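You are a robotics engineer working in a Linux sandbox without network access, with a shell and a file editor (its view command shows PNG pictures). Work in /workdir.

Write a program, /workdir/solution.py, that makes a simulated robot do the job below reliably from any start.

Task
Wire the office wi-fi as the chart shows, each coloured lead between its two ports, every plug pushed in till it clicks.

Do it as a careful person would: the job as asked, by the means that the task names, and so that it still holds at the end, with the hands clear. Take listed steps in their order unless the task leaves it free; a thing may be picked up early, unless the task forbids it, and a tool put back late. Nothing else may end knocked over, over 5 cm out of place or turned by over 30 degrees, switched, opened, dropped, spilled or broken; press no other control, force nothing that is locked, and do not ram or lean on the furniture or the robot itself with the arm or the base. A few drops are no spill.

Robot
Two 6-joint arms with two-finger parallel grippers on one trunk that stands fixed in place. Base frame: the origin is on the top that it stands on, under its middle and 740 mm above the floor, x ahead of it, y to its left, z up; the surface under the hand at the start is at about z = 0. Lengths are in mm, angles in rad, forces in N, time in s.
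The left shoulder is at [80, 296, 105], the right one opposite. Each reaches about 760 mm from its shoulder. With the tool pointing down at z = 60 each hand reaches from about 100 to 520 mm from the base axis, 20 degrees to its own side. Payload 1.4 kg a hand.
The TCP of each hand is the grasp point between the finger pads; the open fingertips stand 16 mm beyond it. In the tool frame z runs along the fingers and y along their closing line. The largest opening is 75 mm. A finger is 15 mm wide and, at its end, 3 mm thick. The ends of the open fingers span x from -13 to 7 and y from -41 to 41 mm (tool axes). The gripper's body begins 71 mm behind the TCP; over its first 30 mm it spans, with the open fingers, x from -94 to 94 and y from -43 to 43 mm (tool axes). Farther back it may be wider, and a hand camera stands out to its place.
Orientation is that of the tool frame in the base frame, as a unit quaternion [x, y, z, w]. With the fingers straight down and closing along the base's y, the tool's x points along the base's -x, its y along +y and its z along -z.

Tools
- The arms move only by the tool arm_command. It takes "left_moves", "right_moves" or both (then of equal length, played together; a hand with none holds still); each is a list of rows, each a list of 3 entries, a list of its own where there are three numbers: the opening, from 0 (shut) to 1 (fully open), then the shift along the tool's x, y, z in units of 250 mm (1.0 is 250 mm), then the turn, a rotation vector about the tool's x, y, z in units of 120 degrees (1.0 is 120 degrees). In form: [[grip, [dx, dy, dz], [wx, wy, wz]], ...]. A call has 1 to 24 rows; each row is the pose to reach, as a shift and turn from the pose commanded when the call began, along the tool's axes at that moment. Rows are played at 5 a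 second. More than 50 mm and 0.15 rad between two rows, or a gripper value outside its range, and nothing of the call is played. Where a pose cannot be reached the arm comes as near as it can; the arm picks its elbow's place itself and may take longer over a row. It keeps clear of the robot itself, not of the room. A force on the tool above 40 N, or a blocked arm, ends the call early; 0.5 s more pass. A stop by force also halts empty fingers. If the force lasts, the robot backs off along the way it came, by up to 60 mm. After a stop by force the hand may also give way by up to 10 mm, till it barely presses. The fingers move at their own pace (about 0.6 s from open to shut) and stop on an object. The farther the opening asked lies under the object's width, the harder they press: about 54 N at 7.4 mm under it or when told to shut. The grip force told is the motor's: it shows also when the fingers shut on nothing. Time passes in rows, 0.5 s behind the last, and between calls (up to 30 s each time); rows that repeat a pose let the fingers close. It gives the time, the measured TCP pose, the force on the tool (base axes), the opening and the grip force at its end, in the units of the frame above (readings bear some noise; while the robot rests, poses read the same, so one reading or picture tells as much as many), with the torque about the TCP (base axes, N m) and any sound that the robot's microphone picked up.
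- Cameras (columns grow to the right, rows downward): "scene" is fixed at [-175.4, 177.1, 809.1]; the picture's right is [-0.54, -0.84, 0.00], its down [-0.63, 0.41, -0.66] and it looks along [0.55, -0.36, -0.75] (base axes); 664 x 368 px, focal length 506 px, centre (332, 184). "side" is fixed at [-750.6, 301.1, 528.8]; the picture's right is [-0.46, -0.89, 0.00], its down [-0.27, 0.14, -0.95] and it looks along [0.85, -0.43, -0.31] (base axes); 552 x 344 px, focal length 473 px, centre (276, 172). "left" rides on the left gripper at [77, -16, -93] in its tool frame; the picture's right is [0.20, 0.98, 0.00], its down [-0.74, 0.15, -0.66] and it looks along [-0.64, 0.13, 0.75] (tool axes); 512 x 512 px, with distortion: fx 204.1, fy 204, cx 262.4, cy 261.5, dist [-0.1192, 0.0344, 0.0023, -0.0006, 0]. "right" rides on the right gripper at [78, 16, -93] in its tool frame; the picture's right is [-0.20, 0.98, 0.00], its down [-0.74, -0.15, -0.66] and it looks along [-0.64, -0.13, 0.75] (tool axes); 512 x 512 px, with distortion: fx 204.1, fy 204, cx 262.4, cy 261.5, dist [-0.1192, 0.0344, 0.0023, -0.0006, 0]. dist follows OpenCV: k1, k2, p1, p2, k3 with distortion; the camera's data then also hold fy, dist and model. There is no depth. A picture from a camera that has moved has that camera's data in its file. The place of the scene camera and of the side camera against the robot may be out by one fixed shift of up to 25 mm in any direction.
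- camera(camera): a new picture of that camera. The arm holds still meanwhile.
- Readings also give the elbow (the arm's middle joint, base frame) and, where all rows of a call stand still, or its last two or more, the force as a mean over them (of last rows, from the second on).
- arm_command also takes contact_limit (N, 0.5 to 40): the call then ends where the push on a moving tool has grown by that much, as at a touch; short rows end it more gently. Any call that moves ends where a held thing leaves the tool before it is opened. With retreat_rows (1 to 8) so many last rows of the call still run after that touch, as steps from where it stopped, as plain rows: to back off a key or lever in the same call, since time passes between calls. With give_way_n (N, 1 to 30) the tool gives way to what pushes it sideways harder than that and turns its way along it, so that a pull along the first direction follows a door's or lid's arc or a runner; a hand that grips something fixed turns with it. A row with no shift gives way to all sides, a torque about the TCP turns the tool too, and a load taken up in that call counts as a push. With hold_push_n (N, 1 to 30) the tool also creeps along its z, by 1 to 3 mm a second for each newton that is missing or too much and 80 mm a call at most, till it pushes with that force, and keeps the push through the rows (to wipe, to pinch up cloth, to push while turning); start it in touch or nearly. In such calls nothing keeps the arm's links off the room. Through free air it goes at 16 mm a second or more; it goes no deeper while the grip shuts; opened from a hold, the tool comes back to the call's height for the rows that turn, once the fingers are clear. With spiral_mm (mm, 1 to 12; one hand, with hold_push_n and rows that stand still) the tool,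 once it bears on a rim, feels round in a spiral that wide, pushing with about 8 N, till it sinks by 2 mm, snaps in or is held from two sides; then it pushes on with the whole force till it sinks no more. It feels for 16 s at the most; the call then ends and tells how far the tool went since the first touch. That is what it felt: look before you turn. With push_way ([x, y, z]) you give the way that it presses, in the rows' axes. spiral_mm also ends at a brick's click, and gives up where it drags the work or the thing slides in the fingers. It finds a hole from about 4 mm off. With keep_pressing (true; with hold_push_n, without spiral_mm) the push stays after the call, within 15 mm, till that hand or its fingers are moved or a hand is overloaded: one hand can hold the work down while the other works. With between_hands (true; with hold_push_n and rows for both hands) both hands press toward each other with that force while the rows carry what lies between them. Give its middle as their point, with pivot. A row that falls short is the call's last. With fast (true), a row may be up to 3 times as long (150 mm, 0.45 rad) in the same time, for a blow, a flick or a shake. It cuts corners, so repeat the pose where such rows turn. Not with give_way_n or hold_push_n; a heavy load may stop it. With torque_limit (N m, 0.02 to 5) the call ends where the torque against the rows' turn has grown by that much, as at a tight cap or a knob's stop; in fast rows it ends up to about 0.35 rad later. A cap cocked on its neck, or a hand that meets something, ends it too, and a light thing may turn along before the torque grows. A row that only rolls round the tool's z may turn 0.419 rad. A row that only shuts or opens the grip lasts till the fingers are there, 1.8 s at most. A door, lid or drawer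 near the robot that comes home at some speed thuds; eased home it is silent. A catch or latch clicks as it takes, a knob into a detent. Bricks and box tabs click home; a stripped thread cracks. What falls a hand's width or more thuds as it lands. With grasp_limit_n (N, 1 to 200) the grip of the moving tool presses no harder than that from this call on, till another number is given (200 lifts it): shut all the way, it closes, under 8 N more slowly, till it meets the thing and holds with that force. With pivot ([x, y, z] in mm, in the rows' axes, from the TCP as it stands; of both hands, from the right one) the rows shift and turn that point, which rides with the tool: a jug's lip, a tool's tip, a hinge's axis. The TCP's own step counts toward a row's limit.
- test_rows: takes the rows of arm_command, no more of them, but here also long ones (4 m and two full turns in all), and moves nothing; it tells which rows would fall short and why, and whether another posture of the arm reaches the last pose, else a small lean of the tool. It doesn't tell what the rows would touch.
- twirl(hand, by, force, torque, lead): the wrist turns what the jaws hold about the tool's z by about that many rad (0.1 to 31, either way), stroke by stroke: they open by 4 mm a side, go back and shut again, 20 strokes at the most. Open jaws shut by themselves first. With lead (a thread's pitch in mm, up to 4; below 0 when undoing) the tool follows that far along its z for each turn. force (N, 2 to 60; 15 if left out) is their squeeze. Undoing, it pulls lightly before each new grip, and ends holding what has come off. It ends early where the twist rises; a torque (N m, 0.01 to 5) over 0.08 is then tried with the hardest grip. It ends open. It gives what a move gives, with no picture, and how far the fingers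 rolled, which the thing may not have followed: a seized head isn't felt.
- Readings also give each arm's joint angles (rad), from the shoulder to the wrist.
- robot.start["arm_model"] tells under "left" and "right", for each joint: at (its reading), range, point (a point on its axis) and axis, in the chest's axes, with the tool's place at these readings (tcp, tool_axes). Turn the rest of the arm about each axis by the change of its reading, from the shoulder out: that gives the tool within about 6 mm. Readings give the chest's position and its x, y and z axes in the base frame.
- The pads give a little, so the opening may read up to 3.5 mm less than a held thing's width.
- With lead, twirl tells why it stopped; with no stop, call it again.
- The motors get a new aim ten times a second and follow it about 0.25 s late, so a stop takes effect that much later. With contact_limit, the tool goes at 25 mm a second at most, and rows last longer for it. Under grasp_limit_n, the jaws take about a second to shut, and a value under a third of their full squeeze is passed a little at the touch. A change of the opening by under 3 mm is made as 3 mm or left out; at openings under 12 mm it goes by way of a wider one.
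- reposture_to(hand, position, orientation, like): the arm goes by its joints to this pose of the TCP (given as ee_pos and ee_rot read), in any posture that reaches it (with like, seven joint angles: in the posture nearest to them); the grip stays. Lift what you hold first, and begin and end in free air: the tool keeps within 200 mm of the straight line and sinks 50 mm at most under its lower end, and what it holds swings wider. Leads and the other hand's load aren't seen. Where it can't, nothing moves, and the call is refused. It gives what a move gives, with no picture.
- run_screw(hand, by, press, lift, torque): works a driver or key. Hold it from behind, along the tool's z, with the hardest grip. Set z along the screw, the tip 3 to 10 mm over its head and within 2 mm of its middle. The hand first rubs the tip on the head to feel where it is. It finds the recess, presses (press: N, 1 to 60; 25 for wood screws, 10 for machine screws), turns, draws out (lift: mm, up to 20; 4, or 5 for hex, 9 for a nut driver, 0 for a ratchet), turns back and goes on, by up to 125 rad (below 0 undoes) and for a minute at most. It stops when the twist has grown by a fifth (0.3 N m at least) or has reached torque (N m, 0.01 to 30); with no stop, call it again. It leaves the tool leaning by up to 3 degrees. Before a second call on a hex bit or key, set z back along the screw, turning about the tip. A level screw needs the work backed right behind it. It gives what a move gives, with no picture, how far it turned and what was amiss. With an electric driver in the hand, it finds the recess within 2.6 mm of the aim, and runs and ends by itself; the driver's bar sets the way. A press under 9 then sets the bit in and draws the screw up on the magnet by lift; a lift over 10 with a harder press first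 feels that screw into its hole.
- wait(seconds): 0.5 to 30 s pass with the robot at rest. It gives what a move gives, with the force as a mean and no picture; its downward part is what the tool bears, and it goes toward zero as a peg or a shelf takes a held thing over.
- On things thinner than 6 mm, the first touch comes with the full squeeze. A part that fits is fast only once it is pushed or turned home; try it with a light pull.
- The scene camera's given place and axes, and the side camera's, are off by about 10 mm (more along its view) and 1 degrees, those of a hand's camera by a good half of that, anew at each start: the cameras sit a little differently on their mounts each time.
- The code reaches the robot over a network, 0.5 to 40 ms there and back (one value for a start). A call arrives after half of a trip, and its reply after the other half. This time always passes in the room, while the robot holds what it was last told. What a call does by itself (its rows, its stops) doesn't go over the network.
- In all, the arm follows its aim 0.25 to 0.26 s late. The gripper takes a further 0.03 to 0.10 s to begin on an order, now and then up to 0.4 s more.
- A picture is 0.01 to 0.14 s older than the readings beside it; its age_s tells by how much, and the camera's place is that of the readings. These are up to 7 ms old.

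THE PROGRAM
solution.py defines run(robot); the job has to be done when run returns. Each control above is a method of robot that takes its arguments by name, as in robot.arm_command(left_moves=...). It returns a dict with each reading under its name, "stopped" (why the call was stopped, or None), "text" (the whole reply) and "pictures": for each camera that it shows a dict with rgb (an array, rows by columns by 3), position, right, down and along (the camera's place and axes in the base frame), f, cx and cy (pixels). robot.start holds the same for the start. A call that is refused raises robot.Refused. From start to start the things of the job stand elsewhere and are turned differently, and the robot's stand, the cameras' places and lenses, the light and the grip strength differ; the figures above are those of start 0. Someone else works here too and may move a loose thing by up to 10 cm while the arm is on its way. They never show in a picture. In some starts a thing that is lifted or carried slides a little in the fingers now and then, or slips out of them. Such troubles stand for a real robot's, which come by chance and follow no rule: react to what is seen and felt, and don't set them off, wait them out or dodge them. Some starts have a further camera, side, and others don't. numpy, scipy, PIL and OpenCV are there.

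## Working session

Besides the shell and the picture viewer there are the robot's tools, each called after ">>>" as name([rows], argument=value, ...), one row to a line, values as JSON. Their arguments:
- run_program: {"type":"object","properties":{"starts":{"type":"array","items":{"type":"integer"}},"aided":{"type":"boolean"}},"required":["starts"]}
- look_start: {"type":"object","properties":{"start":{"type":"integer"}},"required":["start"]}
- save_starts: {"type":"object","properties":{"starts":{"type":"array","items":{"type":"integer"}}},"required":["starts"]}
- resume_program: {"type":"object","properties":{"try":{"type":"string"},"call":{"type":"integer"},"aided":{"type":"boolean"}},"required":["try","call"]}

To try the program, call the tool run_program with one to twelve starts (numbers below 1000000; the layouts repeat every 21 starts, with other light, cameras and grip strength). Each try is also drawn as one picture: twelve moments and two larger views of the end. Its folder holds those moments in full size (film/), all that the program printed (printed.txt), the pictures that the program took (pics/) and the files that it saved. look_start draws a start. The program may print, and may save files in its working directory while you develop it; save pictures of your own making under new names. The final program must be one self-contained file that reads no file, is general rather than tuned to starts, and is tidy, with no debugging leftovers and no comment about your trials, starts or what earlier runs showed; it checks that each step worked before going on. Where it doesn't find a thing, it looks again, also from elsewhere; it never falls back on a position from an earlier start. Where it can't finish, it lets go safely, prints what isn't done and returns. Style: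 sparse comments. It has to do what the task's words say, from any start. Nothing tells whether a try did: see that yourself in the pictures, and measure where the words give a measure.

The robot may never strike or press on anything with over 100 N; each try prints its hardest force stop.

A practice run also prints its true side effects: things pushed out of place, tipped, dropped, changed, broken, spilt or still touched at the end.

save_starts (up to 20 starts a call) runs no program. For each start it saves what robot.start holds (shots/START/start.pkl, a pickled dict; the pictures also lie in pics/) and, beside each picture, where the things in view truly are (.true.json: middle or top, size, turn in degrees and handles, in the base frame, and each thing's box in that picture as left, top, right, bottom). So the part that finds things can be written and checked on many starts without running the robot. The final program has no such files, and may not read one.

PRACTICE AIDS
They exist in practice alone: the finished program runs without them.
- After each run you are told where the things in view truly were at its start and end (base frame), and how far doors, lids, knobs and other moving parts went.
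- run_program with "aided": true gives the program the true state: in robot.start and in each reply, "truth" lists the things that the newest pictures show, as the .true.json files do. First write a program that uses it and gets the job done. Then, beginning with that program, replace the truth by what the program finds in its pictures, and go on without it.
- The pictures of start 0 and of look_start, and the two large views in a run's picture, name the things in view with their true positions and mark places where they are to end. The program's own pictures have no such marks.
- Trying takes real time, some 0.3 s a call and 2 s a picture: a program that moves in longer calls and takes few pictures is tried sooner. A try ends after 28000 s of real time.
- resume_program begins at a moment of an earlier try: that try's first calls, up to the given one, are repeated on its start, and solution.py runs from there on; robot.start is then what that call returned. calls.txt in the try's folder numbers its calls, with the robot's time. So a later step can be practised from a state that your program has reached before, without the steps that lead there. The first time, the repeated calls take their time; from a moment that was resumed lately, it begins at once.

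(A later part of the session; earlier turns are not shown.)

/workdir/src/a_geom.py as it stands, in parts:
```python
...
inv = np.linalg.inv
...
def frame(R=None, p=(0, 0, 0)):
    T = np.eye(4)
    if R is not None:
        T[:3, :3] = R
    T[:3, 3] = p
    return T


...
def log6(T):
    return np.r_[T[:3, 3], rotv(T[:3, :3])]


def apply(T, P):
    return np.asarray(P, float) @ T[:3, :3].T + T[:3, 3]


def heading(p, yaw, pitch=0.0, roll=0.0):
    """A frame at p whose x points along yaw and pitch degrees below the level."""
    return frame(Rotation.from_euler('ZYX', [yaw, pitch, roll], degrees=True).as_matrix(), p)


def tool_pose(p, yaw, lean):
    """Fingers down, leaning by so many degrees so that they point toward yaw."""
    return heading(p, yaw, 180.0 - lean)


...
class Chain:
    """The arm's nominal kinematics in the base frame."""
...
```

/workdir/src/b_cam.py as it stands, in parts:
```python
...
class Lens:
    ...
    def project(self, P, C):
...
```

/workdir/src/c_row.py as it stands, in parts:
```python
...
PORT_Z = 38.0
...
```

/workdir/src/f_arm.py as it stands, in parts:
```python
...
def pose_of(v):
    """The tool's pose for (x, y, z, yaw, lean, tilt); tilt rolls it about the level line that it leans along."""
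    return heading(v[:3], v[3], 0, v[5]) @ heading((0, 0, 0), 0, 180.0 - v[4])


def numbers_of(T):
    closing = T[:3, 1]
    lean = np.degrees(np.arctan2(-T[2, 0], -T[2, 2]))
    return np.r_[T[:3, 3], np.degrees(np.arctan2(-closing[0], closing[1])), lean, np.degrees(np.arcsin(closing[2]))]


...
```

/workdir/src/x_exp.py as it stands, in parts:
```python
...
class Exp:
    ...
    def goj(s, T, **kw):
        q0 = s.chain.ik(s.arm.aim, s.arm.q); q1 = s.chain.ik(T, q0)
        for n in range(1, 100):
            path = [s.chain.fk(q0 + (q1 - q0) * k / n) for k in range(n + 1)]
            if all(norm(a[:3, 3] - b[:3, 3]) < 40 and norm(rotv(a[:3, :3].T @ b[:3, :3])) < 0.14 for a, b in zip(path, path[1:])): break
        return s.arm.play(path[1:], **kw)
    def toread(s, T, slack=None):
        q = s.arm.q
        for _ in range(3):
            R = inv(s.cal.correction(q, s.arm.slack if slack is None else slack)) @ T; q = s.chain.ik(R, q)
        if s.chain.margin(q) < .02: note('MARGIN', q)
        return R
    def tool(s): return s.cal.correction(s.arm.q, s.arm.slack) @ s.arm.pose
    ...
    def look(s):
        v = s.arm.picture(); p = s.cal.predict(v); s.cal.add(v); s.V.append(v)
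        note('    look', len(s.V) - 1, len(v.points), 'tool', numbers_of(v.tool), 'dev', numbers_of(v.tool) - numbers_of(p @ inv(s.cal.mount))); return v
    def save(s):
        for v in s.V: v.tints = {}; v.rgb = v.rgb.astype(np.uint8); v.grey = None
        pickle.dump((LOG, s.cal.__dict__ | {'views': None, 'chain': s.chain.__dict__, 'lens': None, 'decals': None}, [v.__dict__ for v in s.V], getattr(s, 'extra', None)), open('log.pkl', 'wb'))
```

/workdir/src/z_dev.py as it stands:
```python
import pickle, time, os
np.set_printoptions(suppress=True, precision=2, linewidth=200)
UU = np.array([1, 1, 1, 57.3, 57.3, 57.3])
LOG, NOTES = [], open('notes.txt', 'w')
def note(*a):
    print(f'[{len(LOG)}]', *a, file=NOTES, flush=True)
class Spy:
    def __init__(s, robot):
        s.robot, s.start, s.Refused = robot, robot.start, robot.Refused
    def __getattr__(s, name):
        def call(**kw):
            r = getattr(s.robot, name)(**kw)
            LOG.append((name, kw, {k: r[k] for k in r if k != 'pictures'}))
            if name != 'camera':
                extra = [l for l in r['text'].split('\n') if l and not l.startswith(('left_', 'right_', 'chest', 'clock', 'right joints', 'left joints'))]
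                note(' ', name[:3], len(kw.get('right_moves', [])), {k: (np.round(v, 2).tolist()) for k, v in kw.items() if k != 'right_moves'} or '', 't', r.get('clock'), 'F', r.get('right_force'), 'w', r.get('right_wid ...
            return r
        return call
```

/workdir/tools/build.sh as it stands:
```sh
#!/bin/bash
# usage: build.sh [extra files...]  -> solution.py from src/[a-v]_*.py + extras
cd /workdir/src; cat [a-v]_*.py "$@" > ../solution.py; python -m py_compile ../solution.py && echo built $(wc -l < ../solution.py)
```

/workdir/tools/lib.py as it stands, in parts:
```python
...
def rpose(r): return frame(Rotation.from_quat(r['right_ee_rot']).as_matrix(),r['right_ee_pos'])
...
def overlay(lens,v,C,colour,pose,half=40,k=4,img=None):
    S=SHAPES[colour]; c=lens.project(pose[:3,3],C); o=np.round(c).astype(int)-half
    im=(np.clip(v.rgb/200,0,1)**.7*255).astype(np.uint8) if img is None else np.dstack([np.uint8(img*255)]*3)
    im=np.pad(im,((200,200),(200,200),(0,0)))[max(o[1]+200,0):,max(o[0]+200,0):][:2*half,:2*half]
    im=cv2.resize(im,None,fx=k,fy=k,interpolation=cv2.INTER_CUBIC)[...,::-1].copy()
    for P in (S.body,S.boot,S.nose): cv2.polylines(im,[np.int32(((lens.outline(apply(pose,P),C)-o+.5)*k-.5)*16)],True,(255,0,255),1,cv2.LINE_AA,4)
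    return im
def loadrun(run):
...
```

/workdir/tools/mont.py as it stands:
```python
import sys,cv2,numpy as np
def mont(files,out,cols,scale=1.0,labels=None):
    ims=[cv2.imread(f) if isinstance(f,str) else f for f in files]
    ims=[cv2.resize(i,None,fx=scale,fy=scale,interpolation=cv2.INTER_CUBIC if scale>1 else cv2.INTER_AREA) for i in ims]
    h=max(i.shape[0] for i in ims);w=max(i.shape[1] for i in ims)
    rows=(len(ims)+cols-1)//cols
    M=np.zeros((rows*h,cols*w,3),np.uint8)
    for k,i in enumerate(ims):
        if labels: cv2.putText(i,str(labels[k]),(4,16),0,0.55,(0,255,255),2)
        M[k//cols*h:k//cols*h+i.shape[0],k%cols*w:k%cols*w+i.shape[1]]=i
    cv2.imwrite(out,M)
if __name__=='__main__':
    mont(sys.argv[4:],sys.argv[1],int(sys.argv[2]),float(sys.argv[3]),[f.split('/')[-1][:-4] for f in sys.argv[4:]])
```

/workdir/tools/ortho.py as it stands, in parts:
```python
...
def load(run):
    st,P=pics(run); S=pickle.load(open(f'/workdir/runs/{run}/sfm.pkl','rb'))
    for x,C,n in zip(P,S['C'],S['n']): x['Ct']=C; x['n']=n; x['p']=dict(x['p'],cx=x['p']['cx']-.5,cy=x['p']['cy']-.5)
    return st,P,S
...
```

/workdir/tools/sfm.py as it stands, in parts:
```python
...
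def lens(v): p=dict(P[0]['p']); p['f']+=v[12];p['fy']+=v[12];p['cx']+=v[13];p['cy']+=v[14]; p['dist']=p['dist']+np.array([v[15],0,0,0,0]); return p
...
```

```bash
cd /workdir/tools; grep -n 'look' ../runs/008_start0/notes.txt | cut -c1-150; grep 'snap' ../runs/008_start0/notes.txt; cat > t1.py <<'EOF'
from lib import *
LOG,cal,V,X=loadrun('008_start0'); ims=[]; L=((13,0),(14,0),(16,0),(17,0),(22,1),(23,1),(31,1),(32,1),(34,1),(35,1),(36,1),(37,1))
for i,g in L:
    v=V[i]; P=v.tool@inv(X[g][1]); 
    if i in (17,35,36,37): P=heading((-200 if g==0 else -27,-13,PORT_Z),90)
    im=overlay(cal.lens,v,v.C,'yellow',P,half=32,k=6)
    c=cal.lens.project(P[:3,3],v.C); o=np.round(c).astype(int)-32
    x=-200 if g==0 else -27
    Q=np.array([[x+a,0,PORT_Z+b] for a,b in((-6.6,-4.6),(6.6,-4.6),(6.6,4.6),(-6.6,4.6))])
    cv2.polylines(im,[np.int32(((cal.lens.project(Q,v.C)-o+.5)*6-.5)*16)],True,(255,255,0),1,cv2.LINE_AA,4)
    ims.append(im[::-1,::-1].copy())
mont(ims,'../view/m0.png',4,1,[l[0] for l in L])
EOF
python t1.py
```

```text
11:[13]     look 5 3 tool [-150.58  -63.38  109.3    37.99   28.     -2.33] dev [ 0.02 -0.2  -0.4   0.02 -0.02 -0.04]
15:[15]     look 6 3 tool [-147.92  -62.82   46.44   31.27   32.61    0.19] dev [-0.42  0.01 -0.24  0.    0.05 -0.05]
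19:[17]     look 7 3 tool [-148.39  -62.52   19.59   30.8    32.9     0.16] dev [-0.17  0.16 -0.39  0.01  0.01  0.04]
21:[19]     look 8 2 tool [-148.33  -62.12   19.25   30.46   32.86    0.31] dev [-0.33  0.25 -0.17  0.04 -0.01  0.02]
25:[21]     look 9 3 tool [-147.77  -65.23   61.03   30.44   32.78   -0.19] dev [ 0.1   0.1   0.03 -0.01 -0.01  0.06]
28:[23]     look 10 10 tool [-198.17  -67.83   51.16   89.36   32.68   -0.26] dev [ 0.2  -0.67 -0.08  0.05 -0.11  0.04]
33:[26]     look 11 9 tool [-199.43  -40.83   50.29   90.01   32.63    0.03] dev [ 0.42  0.08  0.09  0.02 -0.03 -0.02]
37:[28]     look 12 9 tool [-200.26  -41.11   51.26   90.02   32.66    0.04] dev [ 0.11 -0.46  0.05  0.02 -0.06 -0.04]
41:[30]     look 13 9 tool [-200.26  -41.78   51.49   90.01   32.55    0.01] dev [ 0.24 -0.09  0.05 -0.01 -0.02 -0.02]
45:[32]     look 14 8 tool [-200.82  -34.77   52.32   89.94   33.18    0.18] dev [-0.34 -0.63 -0.21  0.11 -0.11  0.  ]
86:[46]     look 15 8 tool [-199.69  -23.57   51.16   89.6    33.99    1.27] dev [-0.81  0.01  0.14  0.18 -0.    0.09]
90:[48]     look 16 8 tool [-199.89  -23.22   51.73   89.34   32.86    0.89] dev [-0.52 -0.24 -0.09  0.07 -0.04  0.13]
97:[52]     look 17 9 tool [-199.08  -20.99   52.78   89.09   33.18    0.52] dev [-0.23  0.    0.27  0.04  0.02  0.03]
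100:[54]     look 18 11 tool [-193.78  -29.89   93.34   87.73   34.29    0.28] dev [ 0.66  0.32  0.16 -0.13  0.05 -0.01]
103:[56]     look 19 11 tool [-191.43  -54.79  123.89   86.66   35.26   -0.02] dev [-0.11  0.08  0.11  0.03  0.02 -0.02]
106:[58]     look 20 6 tool [-118.76  -72.61  111.38   44.48   34.01    1.23] dev [ 0.43  0.23 -0.39 -0.01 -0.04  0.01]
110:[60]     look 21 3 tool [-112.86  -66.51   48.6    54.99   34.44    0.89] dev [-0.4   0.29 -0.17  0.08 -0.02  0.03]
114:[62]     look 22 3 tool [-112.82  -65.01   22.44   53.71   34.19    0.89] dev [ 0.22  0.11  0.48 -0.01  0.06  0.02]
116:[64]     look 23 1 tool [-112.77  -65.8    21.22   53.52   34.05    0.87] dev [-0.19  0.05  0.07  0.03  0.01  0.01]
120:[66]     look 24 2 tool [-111.18  -63.96   65.63   53.88   34.93    0.8 ] dev [ 0.6   0.06  0.31 -0.08  0.05  0.02]
123:[68]     look 25 8 tool [-26.74 -62.89  54.09  88.4   35.22   0.17] dev [ 0.11  0.08  0.01 -0.02 -0.   -0.04]
128:[71]     look 26 9 tool [-25.83 -32.92  56.49  88.83  35.24  -0.15] dev [-0.45  0.19  0.07  0.05  0.01 -0.05]
132:[73]     look 27 9 tool [-26.76 -32.82  52.4   88.69  35.37  -0.15] dev [-0.06 -0.02  0.1  -0.03  0.01 -0.04]
136:[75]     look 28 9 tool [-26.53 -32.35  52.82  88.49  35.56  -0.18] dev [ 0.55  0.03  0.38 -0.1   0.05 -0.03]
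140:[77]     look 29 8 tool [-26.23 -30.14  50.61  88.05  34.81  -0.26] dev [ 0.96 -0.59 -0.49 -0.23 -0.09 -0.06]
144:[79]     look 30 8 tool [-26.85 -29.97  51.78  88.04  34.91  -0.4 ] dev [ 0.79 -0.39 -0.13 -0.21 -0.04 -0.07]
148:[81]     look 31 8 tool [-27.19 -29.91  52.39  88.04  34.79  -0.49] dev [ 1.   -0.41 -0.23 -0.22 -0.05 -0.08]
152:[83]     look 32 8 tool [-28.41 -28.03  53.95  88.09  35.28  -0.47] dev [ 0.75 -0.41 -0.28 -0.17 -0.07 -0.07]
193:[97]     look 33 8 tool [-28.42 -23.7   53.49  88.11  35.91  -1.23] dev [-0.79  0.58 -0.03  0.22 -0.   -0.05]
197:[99]     look 34 8 tool [-28.27 -23.68  53.75  88.29  35.33  -0.88] dev [ 0.74 -0.18  0.17 -0.16  0.   -0.11]
204:[103]     look 35 9 tool [-28.06 -23.54  54.12  88.48  34.57  -0.68] dev [ 0.4  -0.02 -0.08 -0.05 -0.02 -0.01]
207:[105]     look 36 11 tool [-30.48 -33.65  95.56  89.11  36.12  -0.57] dev [-0.1   0.15  0.17  0.05  0.04 -0.  ]
210:[107]     look 37 11 tool [-31.57 -59.35 126.11  89.01  37.7   -0.58] dev [ 0.23  0.21  0.14 -0.    0.05 -0.02]
[41]   arm 3  t 53.6 F [1.1, 0.8, -3.5] w 12.8 53.9 stopped in row 3 (right hand): the arm was blocked; the commanded pose is now the measured one heard: snap stops so far: 1 stopped in row 3 (right hand): the arm was blocked; the commanded pose is now the measured one
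```

View /workdir/view/m0.png

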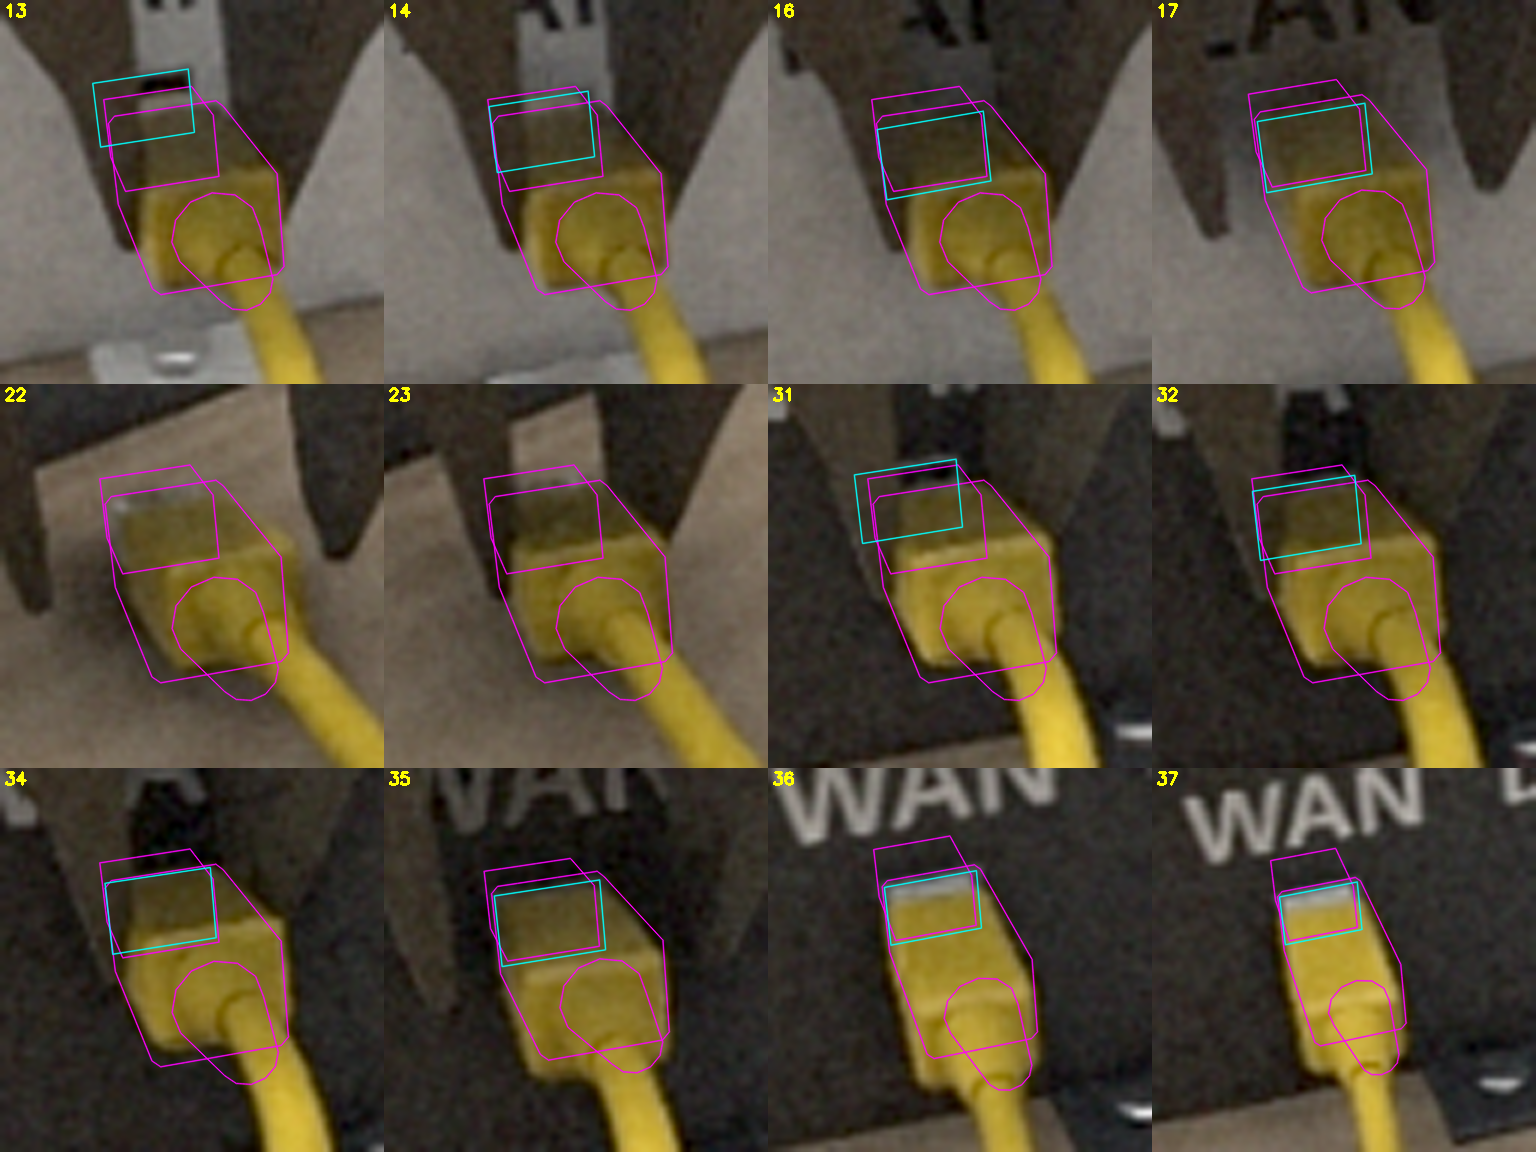

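```bash
cd /workdir; ls shots/*/pics/*side.png | wc -l; python tools/mont.py view/m0.png 2 1.4 shots/0/pics/000_side.png $(ls shots/{1,2,3,4,5,6,7,8,9}/pics/*side.png 2>/dev/null | head -2) runs/005_start0/pics/$(ls runs/005_start0/pics | grep left.png | tail -1); cd tools; python - <<'EOF'
from lib import *
import json
A=[]
for s in range(40):
    st=pickle.load(open(f'/workdir/shots/{s}/start.pkl','rb')); ch=Chain(st)
    T=json.load(open(f'/workdir/shots/{s}/pics/000_scene.true.json'))['things']; c=[t for t in T if 'chart' in t['name']][0]
    print(s,st['right_ee_pos'],numbers_of(rpose(st))[3:],st['left_ee_pos'],ch.points[0],c['centre'],c['yaw'])
print(ch.range, ch.points, ch.axes)
EOF
```

```text
40
0 [397.6, -296.8, 119.0] [-0.   -1.95  0.11] [300.3, 242.4, 293.4] [  60.  -300.1   64. ] [519.0, 33.0, 163.0] -42.0
1 [397.5, -296.3, 118.5] [-0.   -1.95  0.23] [300.2, 242.4, 293.6] [  60.2 -300.    64.2] [532.0, 14.0, 163.0] -44.0
2 [397.4, -296.2, 117.7] [-0.12 -2.06  0.23] [300.0, 242.8, 293.6] [  59.8 -300.    64. ] [505.0, 54.0, 163.0] -43.0
3 [397.8, -296.5, 117.2] [ 0.11 -1.95  0.35] [300.1, 242.6, 293.3] [  60.  -300.1   64.1] [541.0, 17.0, 163.0] -45.0
4 [398.0, -296.5, 117.6] [-0.01 -1.95  0.34] [299.9, 242.4, 293.1] [  60.1 -299.8   63.9] [498.0, 46.0, 163.0] -47.0
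5 [397.6, -296.8, 118.0] [-0.24 -2.06  0.34] [300.8, 242.3, 294.0] [  60. -300.   64.] [541.0, 17.0, 163.0] -45.0
6 [395.0, -296.5, 121.4] [-0.23 -2.52  0.22] [300.5, 242.4, 293.9] [  60.  -300.1   64.1] [541.0, 17.0, 163.0] -45.0
7 [397.4, -296.4, 117.5] [-0.   -2.06  0.23] [300.2, 242.6, 293.1] [  60.1 -299.9   64.2] [541.0, 17.0, 163.0] -45.0
8 [397.9, -297.1, 118.2] [-0.46 -2.06  0.11] [300.7, 242.9, 293.9] [  60.1 -300.    64.1] [541.0, 17.0, 163.0] -45.0
9 [396.8, -296.6, 118.7] [-0.01 -2.18  0.34] [298.7, 242.6, 126.2] [  60.1 -300.1   64. ] [560.0, -5.0, 163.0] -46.0
10 [398.6, -296.5, 126.6] [-0.12 -1.49  0.23] [300.2, 243.0, 293.6] [  59.9 -300.    64. ] [537.0, 19.0, 163.0] -45.0
11 [397.7, -296.9, 117.9] [-0.01 -2.06  0.34] [297.6, 243.4, 139.6] [  59.9 -300.    64.1] [549.0, 0.0, 163.0] -41.0
12 [397.6, -296.5, 116.4] [-0.   -1.15  0.34] [299.1, 243.1, 123.0] [  59.9 -300.    64.1] [575.0, 50.0, 163.0] -45.0
13 [397.5, -296.6, 118.6] [ 0.11 -1.95  0.35] [300.1, 242.4, 293.1] [  59.9 -300.1   64. ] [541.0, 17.0, 163.0] -45.0
14 [397.8, -296.4, 116.3] [-0.01 -2.06  0.34] [299.9, 242.4, 293.3] [  59.9 -300.    64. ] [537.0, 12.0, 163.0] -45.0
15 [397.9, -296.6, 118.3] [-0.12 -1.95  0.34] [301.5, 243.8, 291.1] [  59.9 -300.1   63.9] [469.0, 72.0, 163.0] -46.0
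16 [397.2, -296.4, 118.7] [-0.01 -2.06  0.34] [298.4, 243.4, 127.0] [  60.2 -300.    64.1] [578.0, -31.0, 163.0] -42.0
17 [397.0, -297.0, 118.8] [-0.12 -2.06  0.23] [300.3, 242.9, 293.1] [  60.1 -299.9   64.1] [541.0, 17.0, 163.0] -45.0
18 [398.0, -296.4, 118.3] [ 0.11 -1.83  0.35] [298.0, 243.2, 129.8] [  59.9 -300.    64.1] [560.0, 5.0, 163.0] -45.0
19 [397.7, -296.7, 121.6] [-0.   -1.26  0.23] [305.9, 297.3, 178.6] [  60.1 -299.9   64.1] [503.0, 115.0, 163.0] -46.0
20 [398.5, -296.6, 117.0] [ 0.34 -1.83  0.35] [299.5, 242.8, 292.4] [  60.  -300.2   64.2] [533.0, 28.0, 163.0] -43.0
21 [397.1, -296.7, 118.8] [-0.   -1.95  0.11] [299.8, 242.6, 293.6] [  59.9 -300.    64. ] [519.0, 33.0, 163.0] -42.0
22 [397.8, -296.4, 118.7] [-0.12 -1.83  0.34] [300.3, 242.4, 293.6] [  60.  -299.7   63.9] [532.0, 14.0, 163.0] -44.0
23 [397.5, -296.3, 118.0] [-0.12 -2.06  0.23] [300.2, 242.8, 293.4] [  59.8 -300.    64. ] [505.0, 54.0, 163.0] -43.0
24 [398.2, -296.7, 117.0] [ 0.11 -1.83  0.35] [300.1, 242.8, 293.0] [  60.1 -299.9   64.1] [541.0, 17.0, 163.0] -45.0
25 [397.7, -296.4, 117.5] [-0.   -2.06  0.23] [299.8, 242.5, 292.9] [  60.  -299.9   64. ] [498.0, 46.0, 163.0] -47.0
26 [397.8, -296.7, 118.2] [-0.12 -2.06  0.23] [301.0, 242.5, 294.1] [  59.9 -300.1   63.8] [541.0, 17.0, 163.0] -45.0
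27 [395.0, -296.6, 121.5] [-0.24 -2.52  0.34] [300.4, 242.4, 293.9] [  60.  -299.7   64.2] [541.0, 17.0, 163.0] -45.0
28 [397.9, -296.7, 117.4] [-0.   -1.95  0.23] [300.1, 242.5, 293.0] [  60.  -300.1   64.2] [541.0, 17.0, 163.0] -45.0
29 [397.7, -297.3, 118.0] [-0.46 -2.06  0.11] [300.5, 243.0, 293.6] [  60. -300.   64.] [541.0, 17.0, 163.0] -45.0
30 [396.7, -296.7, 118.8] [-0.01 -2.18  0.34] [298.8, 242.8, 126.1] [  60.  -300.    64.1] [560.0, -5.0, 163.0] -46.0
31 [398.8, -297.0, 126.5] [-0.12 -1.49  0.23] [300.0, 242.9, 293.4] [  59.8 -299.9   64.3] [537.0, 19.0, 163.0] -45.0
32 [397.7, -296.6, 118.0] [-0.12 -2.06  0.34] [297.5, 243.3, 139.5] [  60.  -300.1   64.2] [549.0, 0.0, 163.0] -41.0
33 [397.8, -296.5, 116.3] [-0.   -1.26  0.23] [299.0, 243.0, 123.2] [  60.1 -300.    64. ] [575.0, 50.0, 163.0] -45.0
34 [397.6, -296.8, 118.6] [ 0.11 -1.95  0.35] [300.1, 242.5, 293.2] [  60.  -300.    64.1] [541.0, 17.0, 163.0] -45.0
35 [398.1, -296.4, 116.2] [-0.01 -2.06  0.34] [299.7, 242.4, 293.5] [  60.2 -299.8   64.2] [537.0, 12.0, 163.0] -45.0
36 [398.1, -296.5, 118.3] [-0.12 -1.95  0.34] [300.0, 242.7, 292.6] [  60.1 -300.    64.1] [469.0, 72.0, 163.0] -46.0
37 [397.4, -296.4, 118.8] [-0.01 -2.06  0.34] [298.4, 243.4, 127.0] [  60.  -300.2   64. ] [578.0, -31.0, 163.0] -42.0
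38 [397.2, -297.1, 118.6] [-0.12 -2.18  0.23] [299.6, 242.9, 292.7] [  60.  -299.9   64.2] [541.0, 17.0, 163.0] -45.0
39 [397.8, -296.5, 118.4] [ 0.11 -2.06  0.23] [298.0, 243.2, 129.8] [  60. -300.   64.] [560.0, 5.0, 163.0] -45.0
[[-2.58  3.02]
 [-1.54  2.06]
 [ 0.03  3.05]
 [-1.54  1.54]
 [ 0.03  3.11]
 [-2.06  2.06]] [[  60.  -300.    64. ]
 [  80.  -299.8  104.9]
 [ 198.4 -299.   340.9]
 [ 450.1 -297.3  356.8]
 [ 487.1 -297.1  281.5]
 [ 446.4 -297.2  247.6]] [[ 0.    0.    1.  ]
 [-0.01  1.    0.  ]
 [-0.01  1.    0.  ]
 [-0.01  1.    0.  ]
 [-1.   -0.01  0.03]
 [-0.03  0.   -1.  ]]
```

View /workdir/view/m0.png

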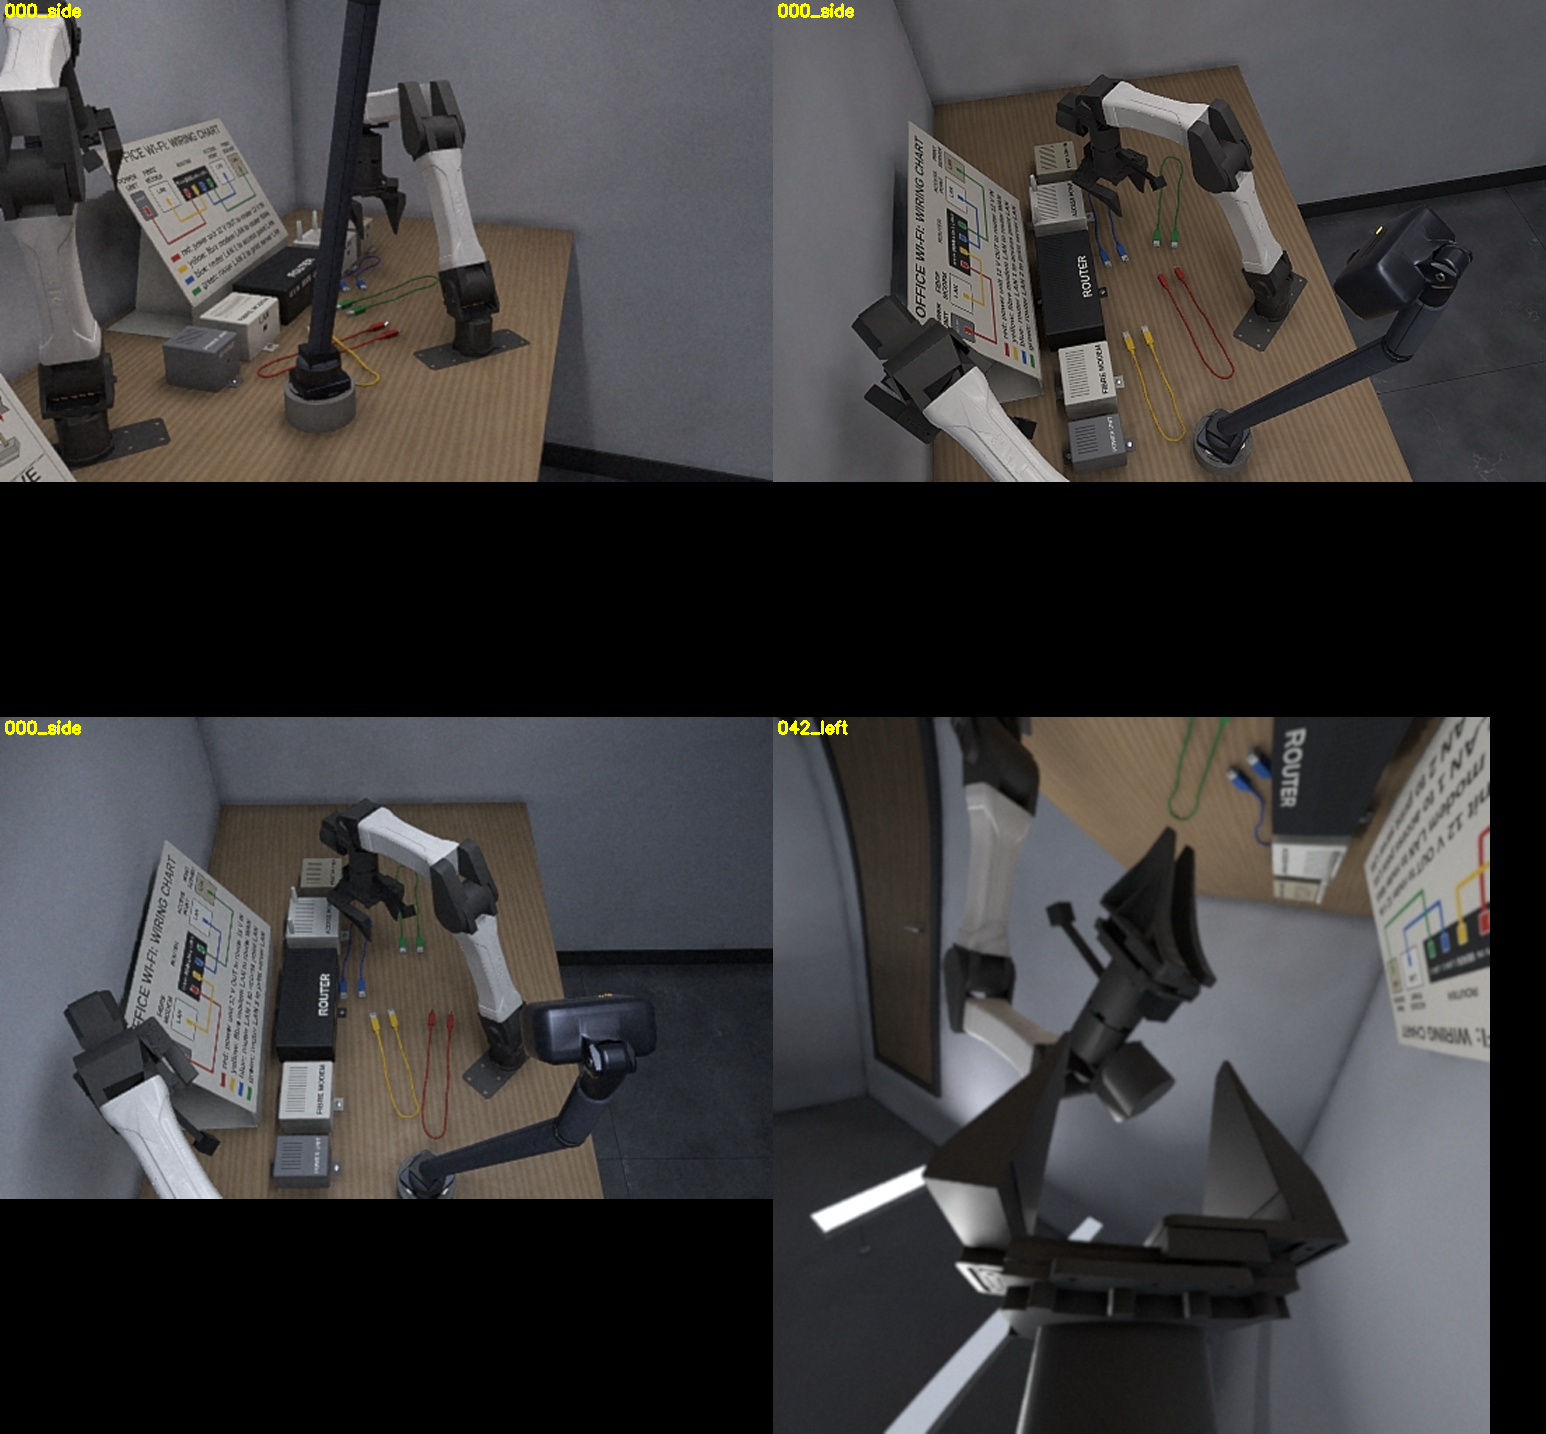

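```bash
cd /workdir/tools; cat > t3.py <<'EOF'
from lib import *
ims=[]
for s in range(0,12):
    p=pickle.load(open(f'/workdir/shots/{s}/start.pkl','rb'))['pictures']['side']
    L=Lens(p); C=frame(np.array([p['right'],p['down'],p['along']]).T,p['position']); im=(np.clip(np.asarray(p['rgb'])/200,0,1)**.6*255).astype(np.uint8)[...,::-1].copy()
    im=cv2.resize(im,None,fx=2,fy=2,interpolation=cv2.INTER_CUBIC); a=np.linspace(0,6.283,30)
    for z,r in ((0,48),(35,48),(85,30),(200,22),(300,22),(400,22)):
        cv2.polylines(im,[np.int32(L.project(np.c_[r*np.cos(a),r*np.sin(a),0*a+z],C)*2)],True,(0,255,255),1)
    c=np.int32(L.project((0,0,170),C)*2); im=np.pad(im,((300,300),(300,300),(0,0)))[max(c[1]+60,0):c[1]+540,max(c[0]+110,0):c[0]+490]; ims.append(im); print(s,p['position'])
mont(ims,'../view/m0.png',4,1,list(range(12)))
EOF
python t3.py
```

```text
0 [-750.6  301.1  528.8]
1 [-124.4  402.7 1160.3]
2 [-212.1  296.3 1178.8]
3 [-148.9  496.1 1081.6]
4 [-1318.8   139.4  1511. ]
5 [-892.7  325.9 1143.4]
6 [-1018.2   115.   1068.9]
7 [ 130.7 -288.7 1044.4]
8 [ 77.  288.9 872.7]
9 [-31.8 248.6 848.9]
10 [-940.   307.6 1094.2]
11 [-1532.6  -216.3  1234.3]
```

View /workdir/view/m0.png

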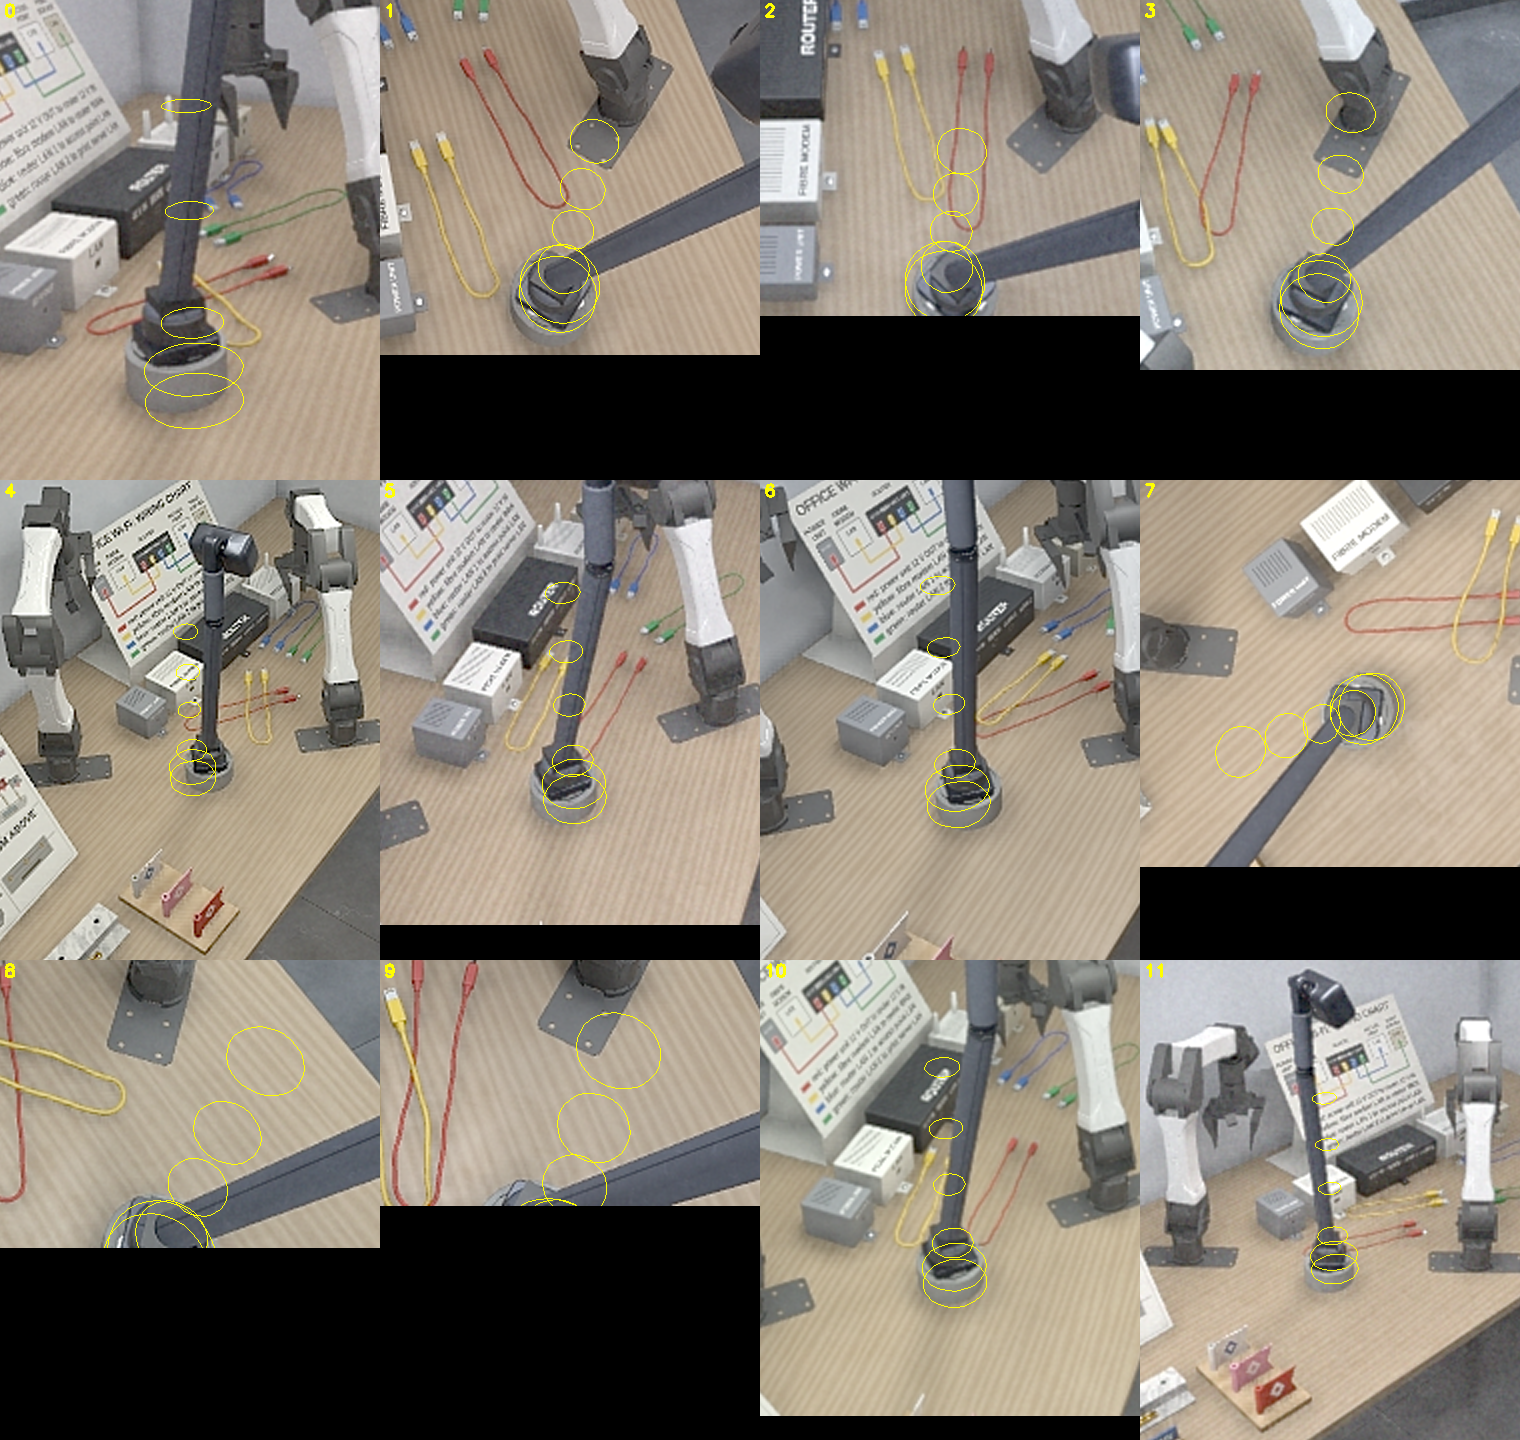

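```bash
cd /workdir; cat > src/x_4.py <<'EOF'
def run(robot):
    e = Exp(Spy(robot)); arm = e.arm
    try:
        for v in ((-200,-100,130,150,25,0),(-230,-170,110,190,35,0),(-260,-60,120,170,25,0),(-250,-230,110,150,35,0),(-240,-110,150,150,0,0)):
            e.goj(e.toread(pose_of(v))); e.look()
        e.goj(e.toread(pose_of((-250,-40,130,90,32,30))))
        for lean in (26, 33):
          for tilt in (0, 25, 45, 60):
            out = []
            for dx in (30, 15, 0, -15, -30):
                T = heading((-320 + dx, -30, PORT_Z), 90, 0, tilt) @ tool_pose((-10, 0, 12.5), 0, lean)
                R = e.toread(T); d = log6(inv(arm.aim) @ R)
                r = robot.test_rows(right_moves=[[1, (d[:3] / 250).tolist(), (d[3:] / np.radians(120)).tolist()]])
                note(lean, tilt, dx, 'cam', apply(R, e.cal.nominal[:3, 3]), r['text'][:400].replace('\n', ' | '))
        note(list(r))
    finally:
        e.save()
EOF
tools/build.sh z_dev.py x_exp.py x_4.py
```

```text
built 845
```

>>> run_program(starts=[0])

```text
start 0: the program ran to its end; ended at 32 s after 62 calls; force stops 0; side effects: none; picture: runs/009_start0/film.png
truly, at the start (base frame, mm): red lead middle [160.0, -60.0, 4.0]; red plug middle [162.0, -197.0, 6.0], turned -173.0 degrees; red plug middle [200.0, -191.0, 6.0], turned -170.0 degrees; yellow lead middle [118.0, -87.0, 5.0]; yellow plug middle [241.0, -104.0, 7.0], turned -91.0 degrees; yellow plug middle [228.0, -77.0, 6.0], turned -104.0 degrees; blue lead middle [488.0, -296.0, 3.0]; blue plug middle [394.0, -252.0, 6.0], turned 80.0 degrees; blue plug middle [400.0, -214.0, 6.0], turned 80.0 degrees; green lead middle [337.0, -316.0, 3.0]; green plug middle [279.0, -189.0, 6.0], turned 17.0 degrees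; green plug middle [315.0, -178.0, 6.0], turned 17.0 degrees; wiring chart middle [519.0, 33.0, 163.0], turned -42.0 degrees
truly, at the end (base frame, mm): red lead middle [160.0, -60.0, 4.0]; red plug middle [162.0, -197.0, 6.0], turned -173.0 degrees; red plug middle [200.0, -191.0, 6.0], turned -170.0 degrees; yellow lead middle [118.0, -87.0, 5.0]; yellow plug middle [241.0, -104.0, 7.0], turned -91.0 degrees; yellow plug middle [228.0, -77.0, 6.0], turned -104.0 degrees; blue lead middle [488.0, -296.0, 3.0]; blue plug middle [394.0, -252.0, 6.0], turned 80.0 degrees; blue plug middle [400.0, -214.0, 6.0], turned 80.0 degrees; green lead middle [337.0, -316.0, 3.0]; green plug middle [279.0, -189.0, 6.0], turned 17.0 degrees; green plug middle [315.0, -178.0, 6.0], turned 17.0 degrees; wiring chart middle [519.0, 33.0, 163.0], turned -42.0 degrees
```

```bash
cd /workdir/runs/009_start0; tail -n +9 notes.txt | cut -c1-330; cd /workdir; python tools/mont.py view/m0.png 3 1 $(ls runs/009_start0/pics/*right.png | tail -5)
```

```text
[12]   arm 9  t 21.9 F [-2.6, -1.9, -2.3] w 75.0 0.0 
[13]     look 5 5 tool [-200.39 -100.59  129.98  149.86   24.97   -0.19] dev [ 0.89 -0.05 -0.11 -0.08 -0.1   0.04]
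[14]   arm 6  t 23.8 F [-0.5, -0.9, -1.6] w 75.0 0.1 
[15]     look 6 2 tool [-228.45 -166.78  111.65 -170.61   34.89   -0.15] dev [ 0.41  1.19  0.39 -0.12  0.04 -0.13]
[16]   arm 3  t 25.0 F [-0.7, -3.9, -2.6] w 75.0 0.0 
[17]     look 7 4 tool [-259.24  -59.1   119.99  170.05   25.08   -0.03] dev [ 1.27  0.13 -0.28 -0.07 -0.07 -0.02]
[18]   arm 6  t 26.8 F [1.9, 0.0, 1.5] w 75.0 0.1  right hand out of reach, approached as far as the arm can: row 6 (row 6: the arm would meet the robot's body; short by 7.0 mm and 0.017 rad)
[19]     look 8 4 tool [-250.64 -222.73  115.69  150.99   34.12   -0.19] dev [-0.22  0.25  0.08  0.01  0.   -0.01]
[20]   arm 5  t 28.4 F [-1.1, -1.4, -2.0] w 75.0 0.1 
[21]     look 9 6 tool [-243.76 -112.22  145.97  150.29    0.1    -0.33] dev [-0.39  0.65  0.    0.05  0.11 -0.08]
[22]   arm 11  t 31.2 F [2.2, 1.7, 1.6] w 75.0 0.0 
[22] 26 0 30 cam [ 43.88 -20.38 106.32] every row is in reach
[22] 26 0 15 cam [ 33.22  -9.76 106.88] every row is in reach
[22] 26 0 0 cam [ 22.55   0.86 107.46] right hand would fall short: row 1 (row 1: the arm would meet the robot's body; short by 16.0 mm and 0.087 rad; no clear posture reaches the last pose from here; it does with the tool turned by [-0.175, 0.192, 0.017] rad about the base axes)
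[22] 26 0 -15 cam [ 11.88  11.47 108.05] right hand would fall short: row 1 (row 1: the arm would meet the robot's body; short by 29.0 mm and 0.122 rad; no clear posture reaches the last pose from here; it does with the tool turned by [-0.175, 0.192, 0.017] rad about the base axes)
[22] 26 0 -30 cam [  1.22  22.07 108.66] right hand would fall short: row 1 (row 1: the arm would meet the robot's body; short by 41.0 mm and 0.157 rad; no clear posture reaches the last pose from here; it does with the tool turned by [-0.175, -0.157, -0.122] rad about the base axes)
[22] 26 25 30 cam [ 62.9  -39.41 107.77] every row is in reach
[22] 26 25 15 cam [ 52.22 -28.75 108.33] every row is in reach
[22] 26 25 0 cam [ 41.53 -18.09 108.9 ] every row is in reach
[22] 26 25 -15 cam [ 30.85  -7.44 109.49] every row is in reach
[22] 26 25 -30 cam [ 20.16   3.2  110.1 ] right hand would fall short: row 1 (row 1: the arm would meet the robot's body; short by 16.0 mm and 0.017 rad; no clear posture reaches the last pose from here; it does with the tool turned by [-0.157, 0.175, 0.122] rad about the base axes)
[22] 26 45 30 cam [ 77.44 -54.19 100.46] every row is in reach
[22] 26 45 15 cam [ 66.75 -43.5  101.02] every row is in reach
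[22] 26 45 0 cam [ 56.06 -32.82 101.59] every row is in reach
[22] 26 45 -15 cam [ 45.37 -22.15 102.19] every row is in reach
[22] 26 45 -30 cam [ 34.68 -11.49 102.8 ] every row is in reach
[22] 26 60 30 cam [ 86.72 -63.76  90.5 ] every row is in reach
[22] 26 60 15 cam [ 76.02 -53.06  91.05] every row is in reach
[22] 26 60 0 cam [ 65.33 -42.38  91.62] every row is in reach
[22] 26 60 -15 cam [ 54.63 -31.71  92.21] every row is in reach
[22] 26 60 -30 cam [ 43.94 -21.04  92.83] every row is in reach
[22] 33 0 30 cam [ 40.12 -23.4   92.89] every row is in reach
[22] 33 0 15 cam [ 29.45 -12.77  93.45] right hand would fall short: row 1 (row 1: the arm would meet the robot's body; short by 12.0 mm and 0.07 rad; no clear posture reaches the last pose from here; it does with the tool turned by [-0.175, 0.192, 0.017] rad about the base axes)
[22] 33 0 0 cam [18.77 -2.15 94.04] right hand would fall short: row 1 (row 1: the arm would meet the robot's body; short by 20.0 mm and 0.105 rad; no clear posture reaches the last pose from here; it does with the tool turned by [-0.017, 0.244, 0.105] rad about the base axes)
[22] 33 0 -15 cam [ 8.1   8.47 94.63] right hand would fall short: row 1 (row 1: the arm would meet the robot's body; short by 33.0 mm and 0.14 rad; no clear posture reaches the last pose from here; it does with the tool turned by [-0.332, -0.297, -0.297] rad about the base axes)
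[22] 33 0 -30 cam [-2.57 19.09 95.24] right hand would fall short: row 1 (row 1: the arm would meet the robot's body; short by 45.0 mm and 0.175 rad; no clear posture reaches the last pose from here; it does with the tool turned by [-0.157, -0.14, -0.14] rad about the base axes)
[22] 33 25 30 cam [ 55.17 -38.42  95.78] every row is in reach
[22] 33 25 15 cam [ 44.47 -27.75  96.35] every row is in reach
[22] 33 25 0 cam [ 33.77 -17.09  96.94] right hand would fall short: row 1 (row 1: the arm would meet the robot's body; short by 4.0 mm and 0.0 rad; no clear posture reaches the last pose from here; it does with the tool turned by [-0.262, 0.052, 0.0] rad about the base axes)
[22] 33 25 -15 cam [23.08 -6.44 97.55] right hand would fall short: row 1 (row 1: the arm would meet the robot's body; short by 16.0 mm and 0.017 rad; no clear posture reaches the last pose from here; it does with the tool turned by [-0.157, 0.175, 0.122] rad about the base axes)
[22] 33 25 -30 cam [12.38  4.21 98.17] right hand would fall short: row 1 (row 1: the arm would meet the robot's body; short by 27.0 mm and 0.017 rad; no clear posture reaches the last pose from here; it does with the tool turned by [-0.157, 0.175, 0.122] rad about the base axes)
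[22] 33 45 30 cam [ 67.03 -50.55  91.23] every row is in reach
[22] 33 45 15 cam [ 56.33 -39.85  91.82] every row is in reach
[22] 33 45 0 cam [ 45.63 -29.17  92.42] every row is in reach
[22] 33 45 -15 cam [ 34.93 -18.5   93.05] every row is in reach
[22] 33 45 -30 cam [24.23 -7.84 93.68] right hand would fall short: row 1 (row 1: the arm would meet the robot's body; short by 17.0 mm and 0.035 rad; no clear posture reaches the last pose from here; it does with the tool turned by [-0.244, 0.035, 0.07] rad about the base axes)
[22] 33 60 30 cam [ 74.8  -58.67  84.09] every row is in reach
[22] 33 60 15 cam [ 64.1  -47.98  84.68] every row is in reach
[22] 33 60 0 cam [ 53.41 -37.3   85.29] every row is in reach
[22] 33 60 -15 cam [ 42.71 -26.64  85.92] every row is in reach
[22] 33 60 -30 cam [ 32.01 -15.98  86.57] right hand would fall short: row 1 (row 1: the arm would meet the robot's body; short by 8.0 mm and 0.035 rad; no clear posture reaches the last pose from here; it does with the tool turned by [-0.227, 0.017, 0.122] rad about the base axes)
[22] ['stopped', 'text', 'right hand would fall short', 'pictures']
```

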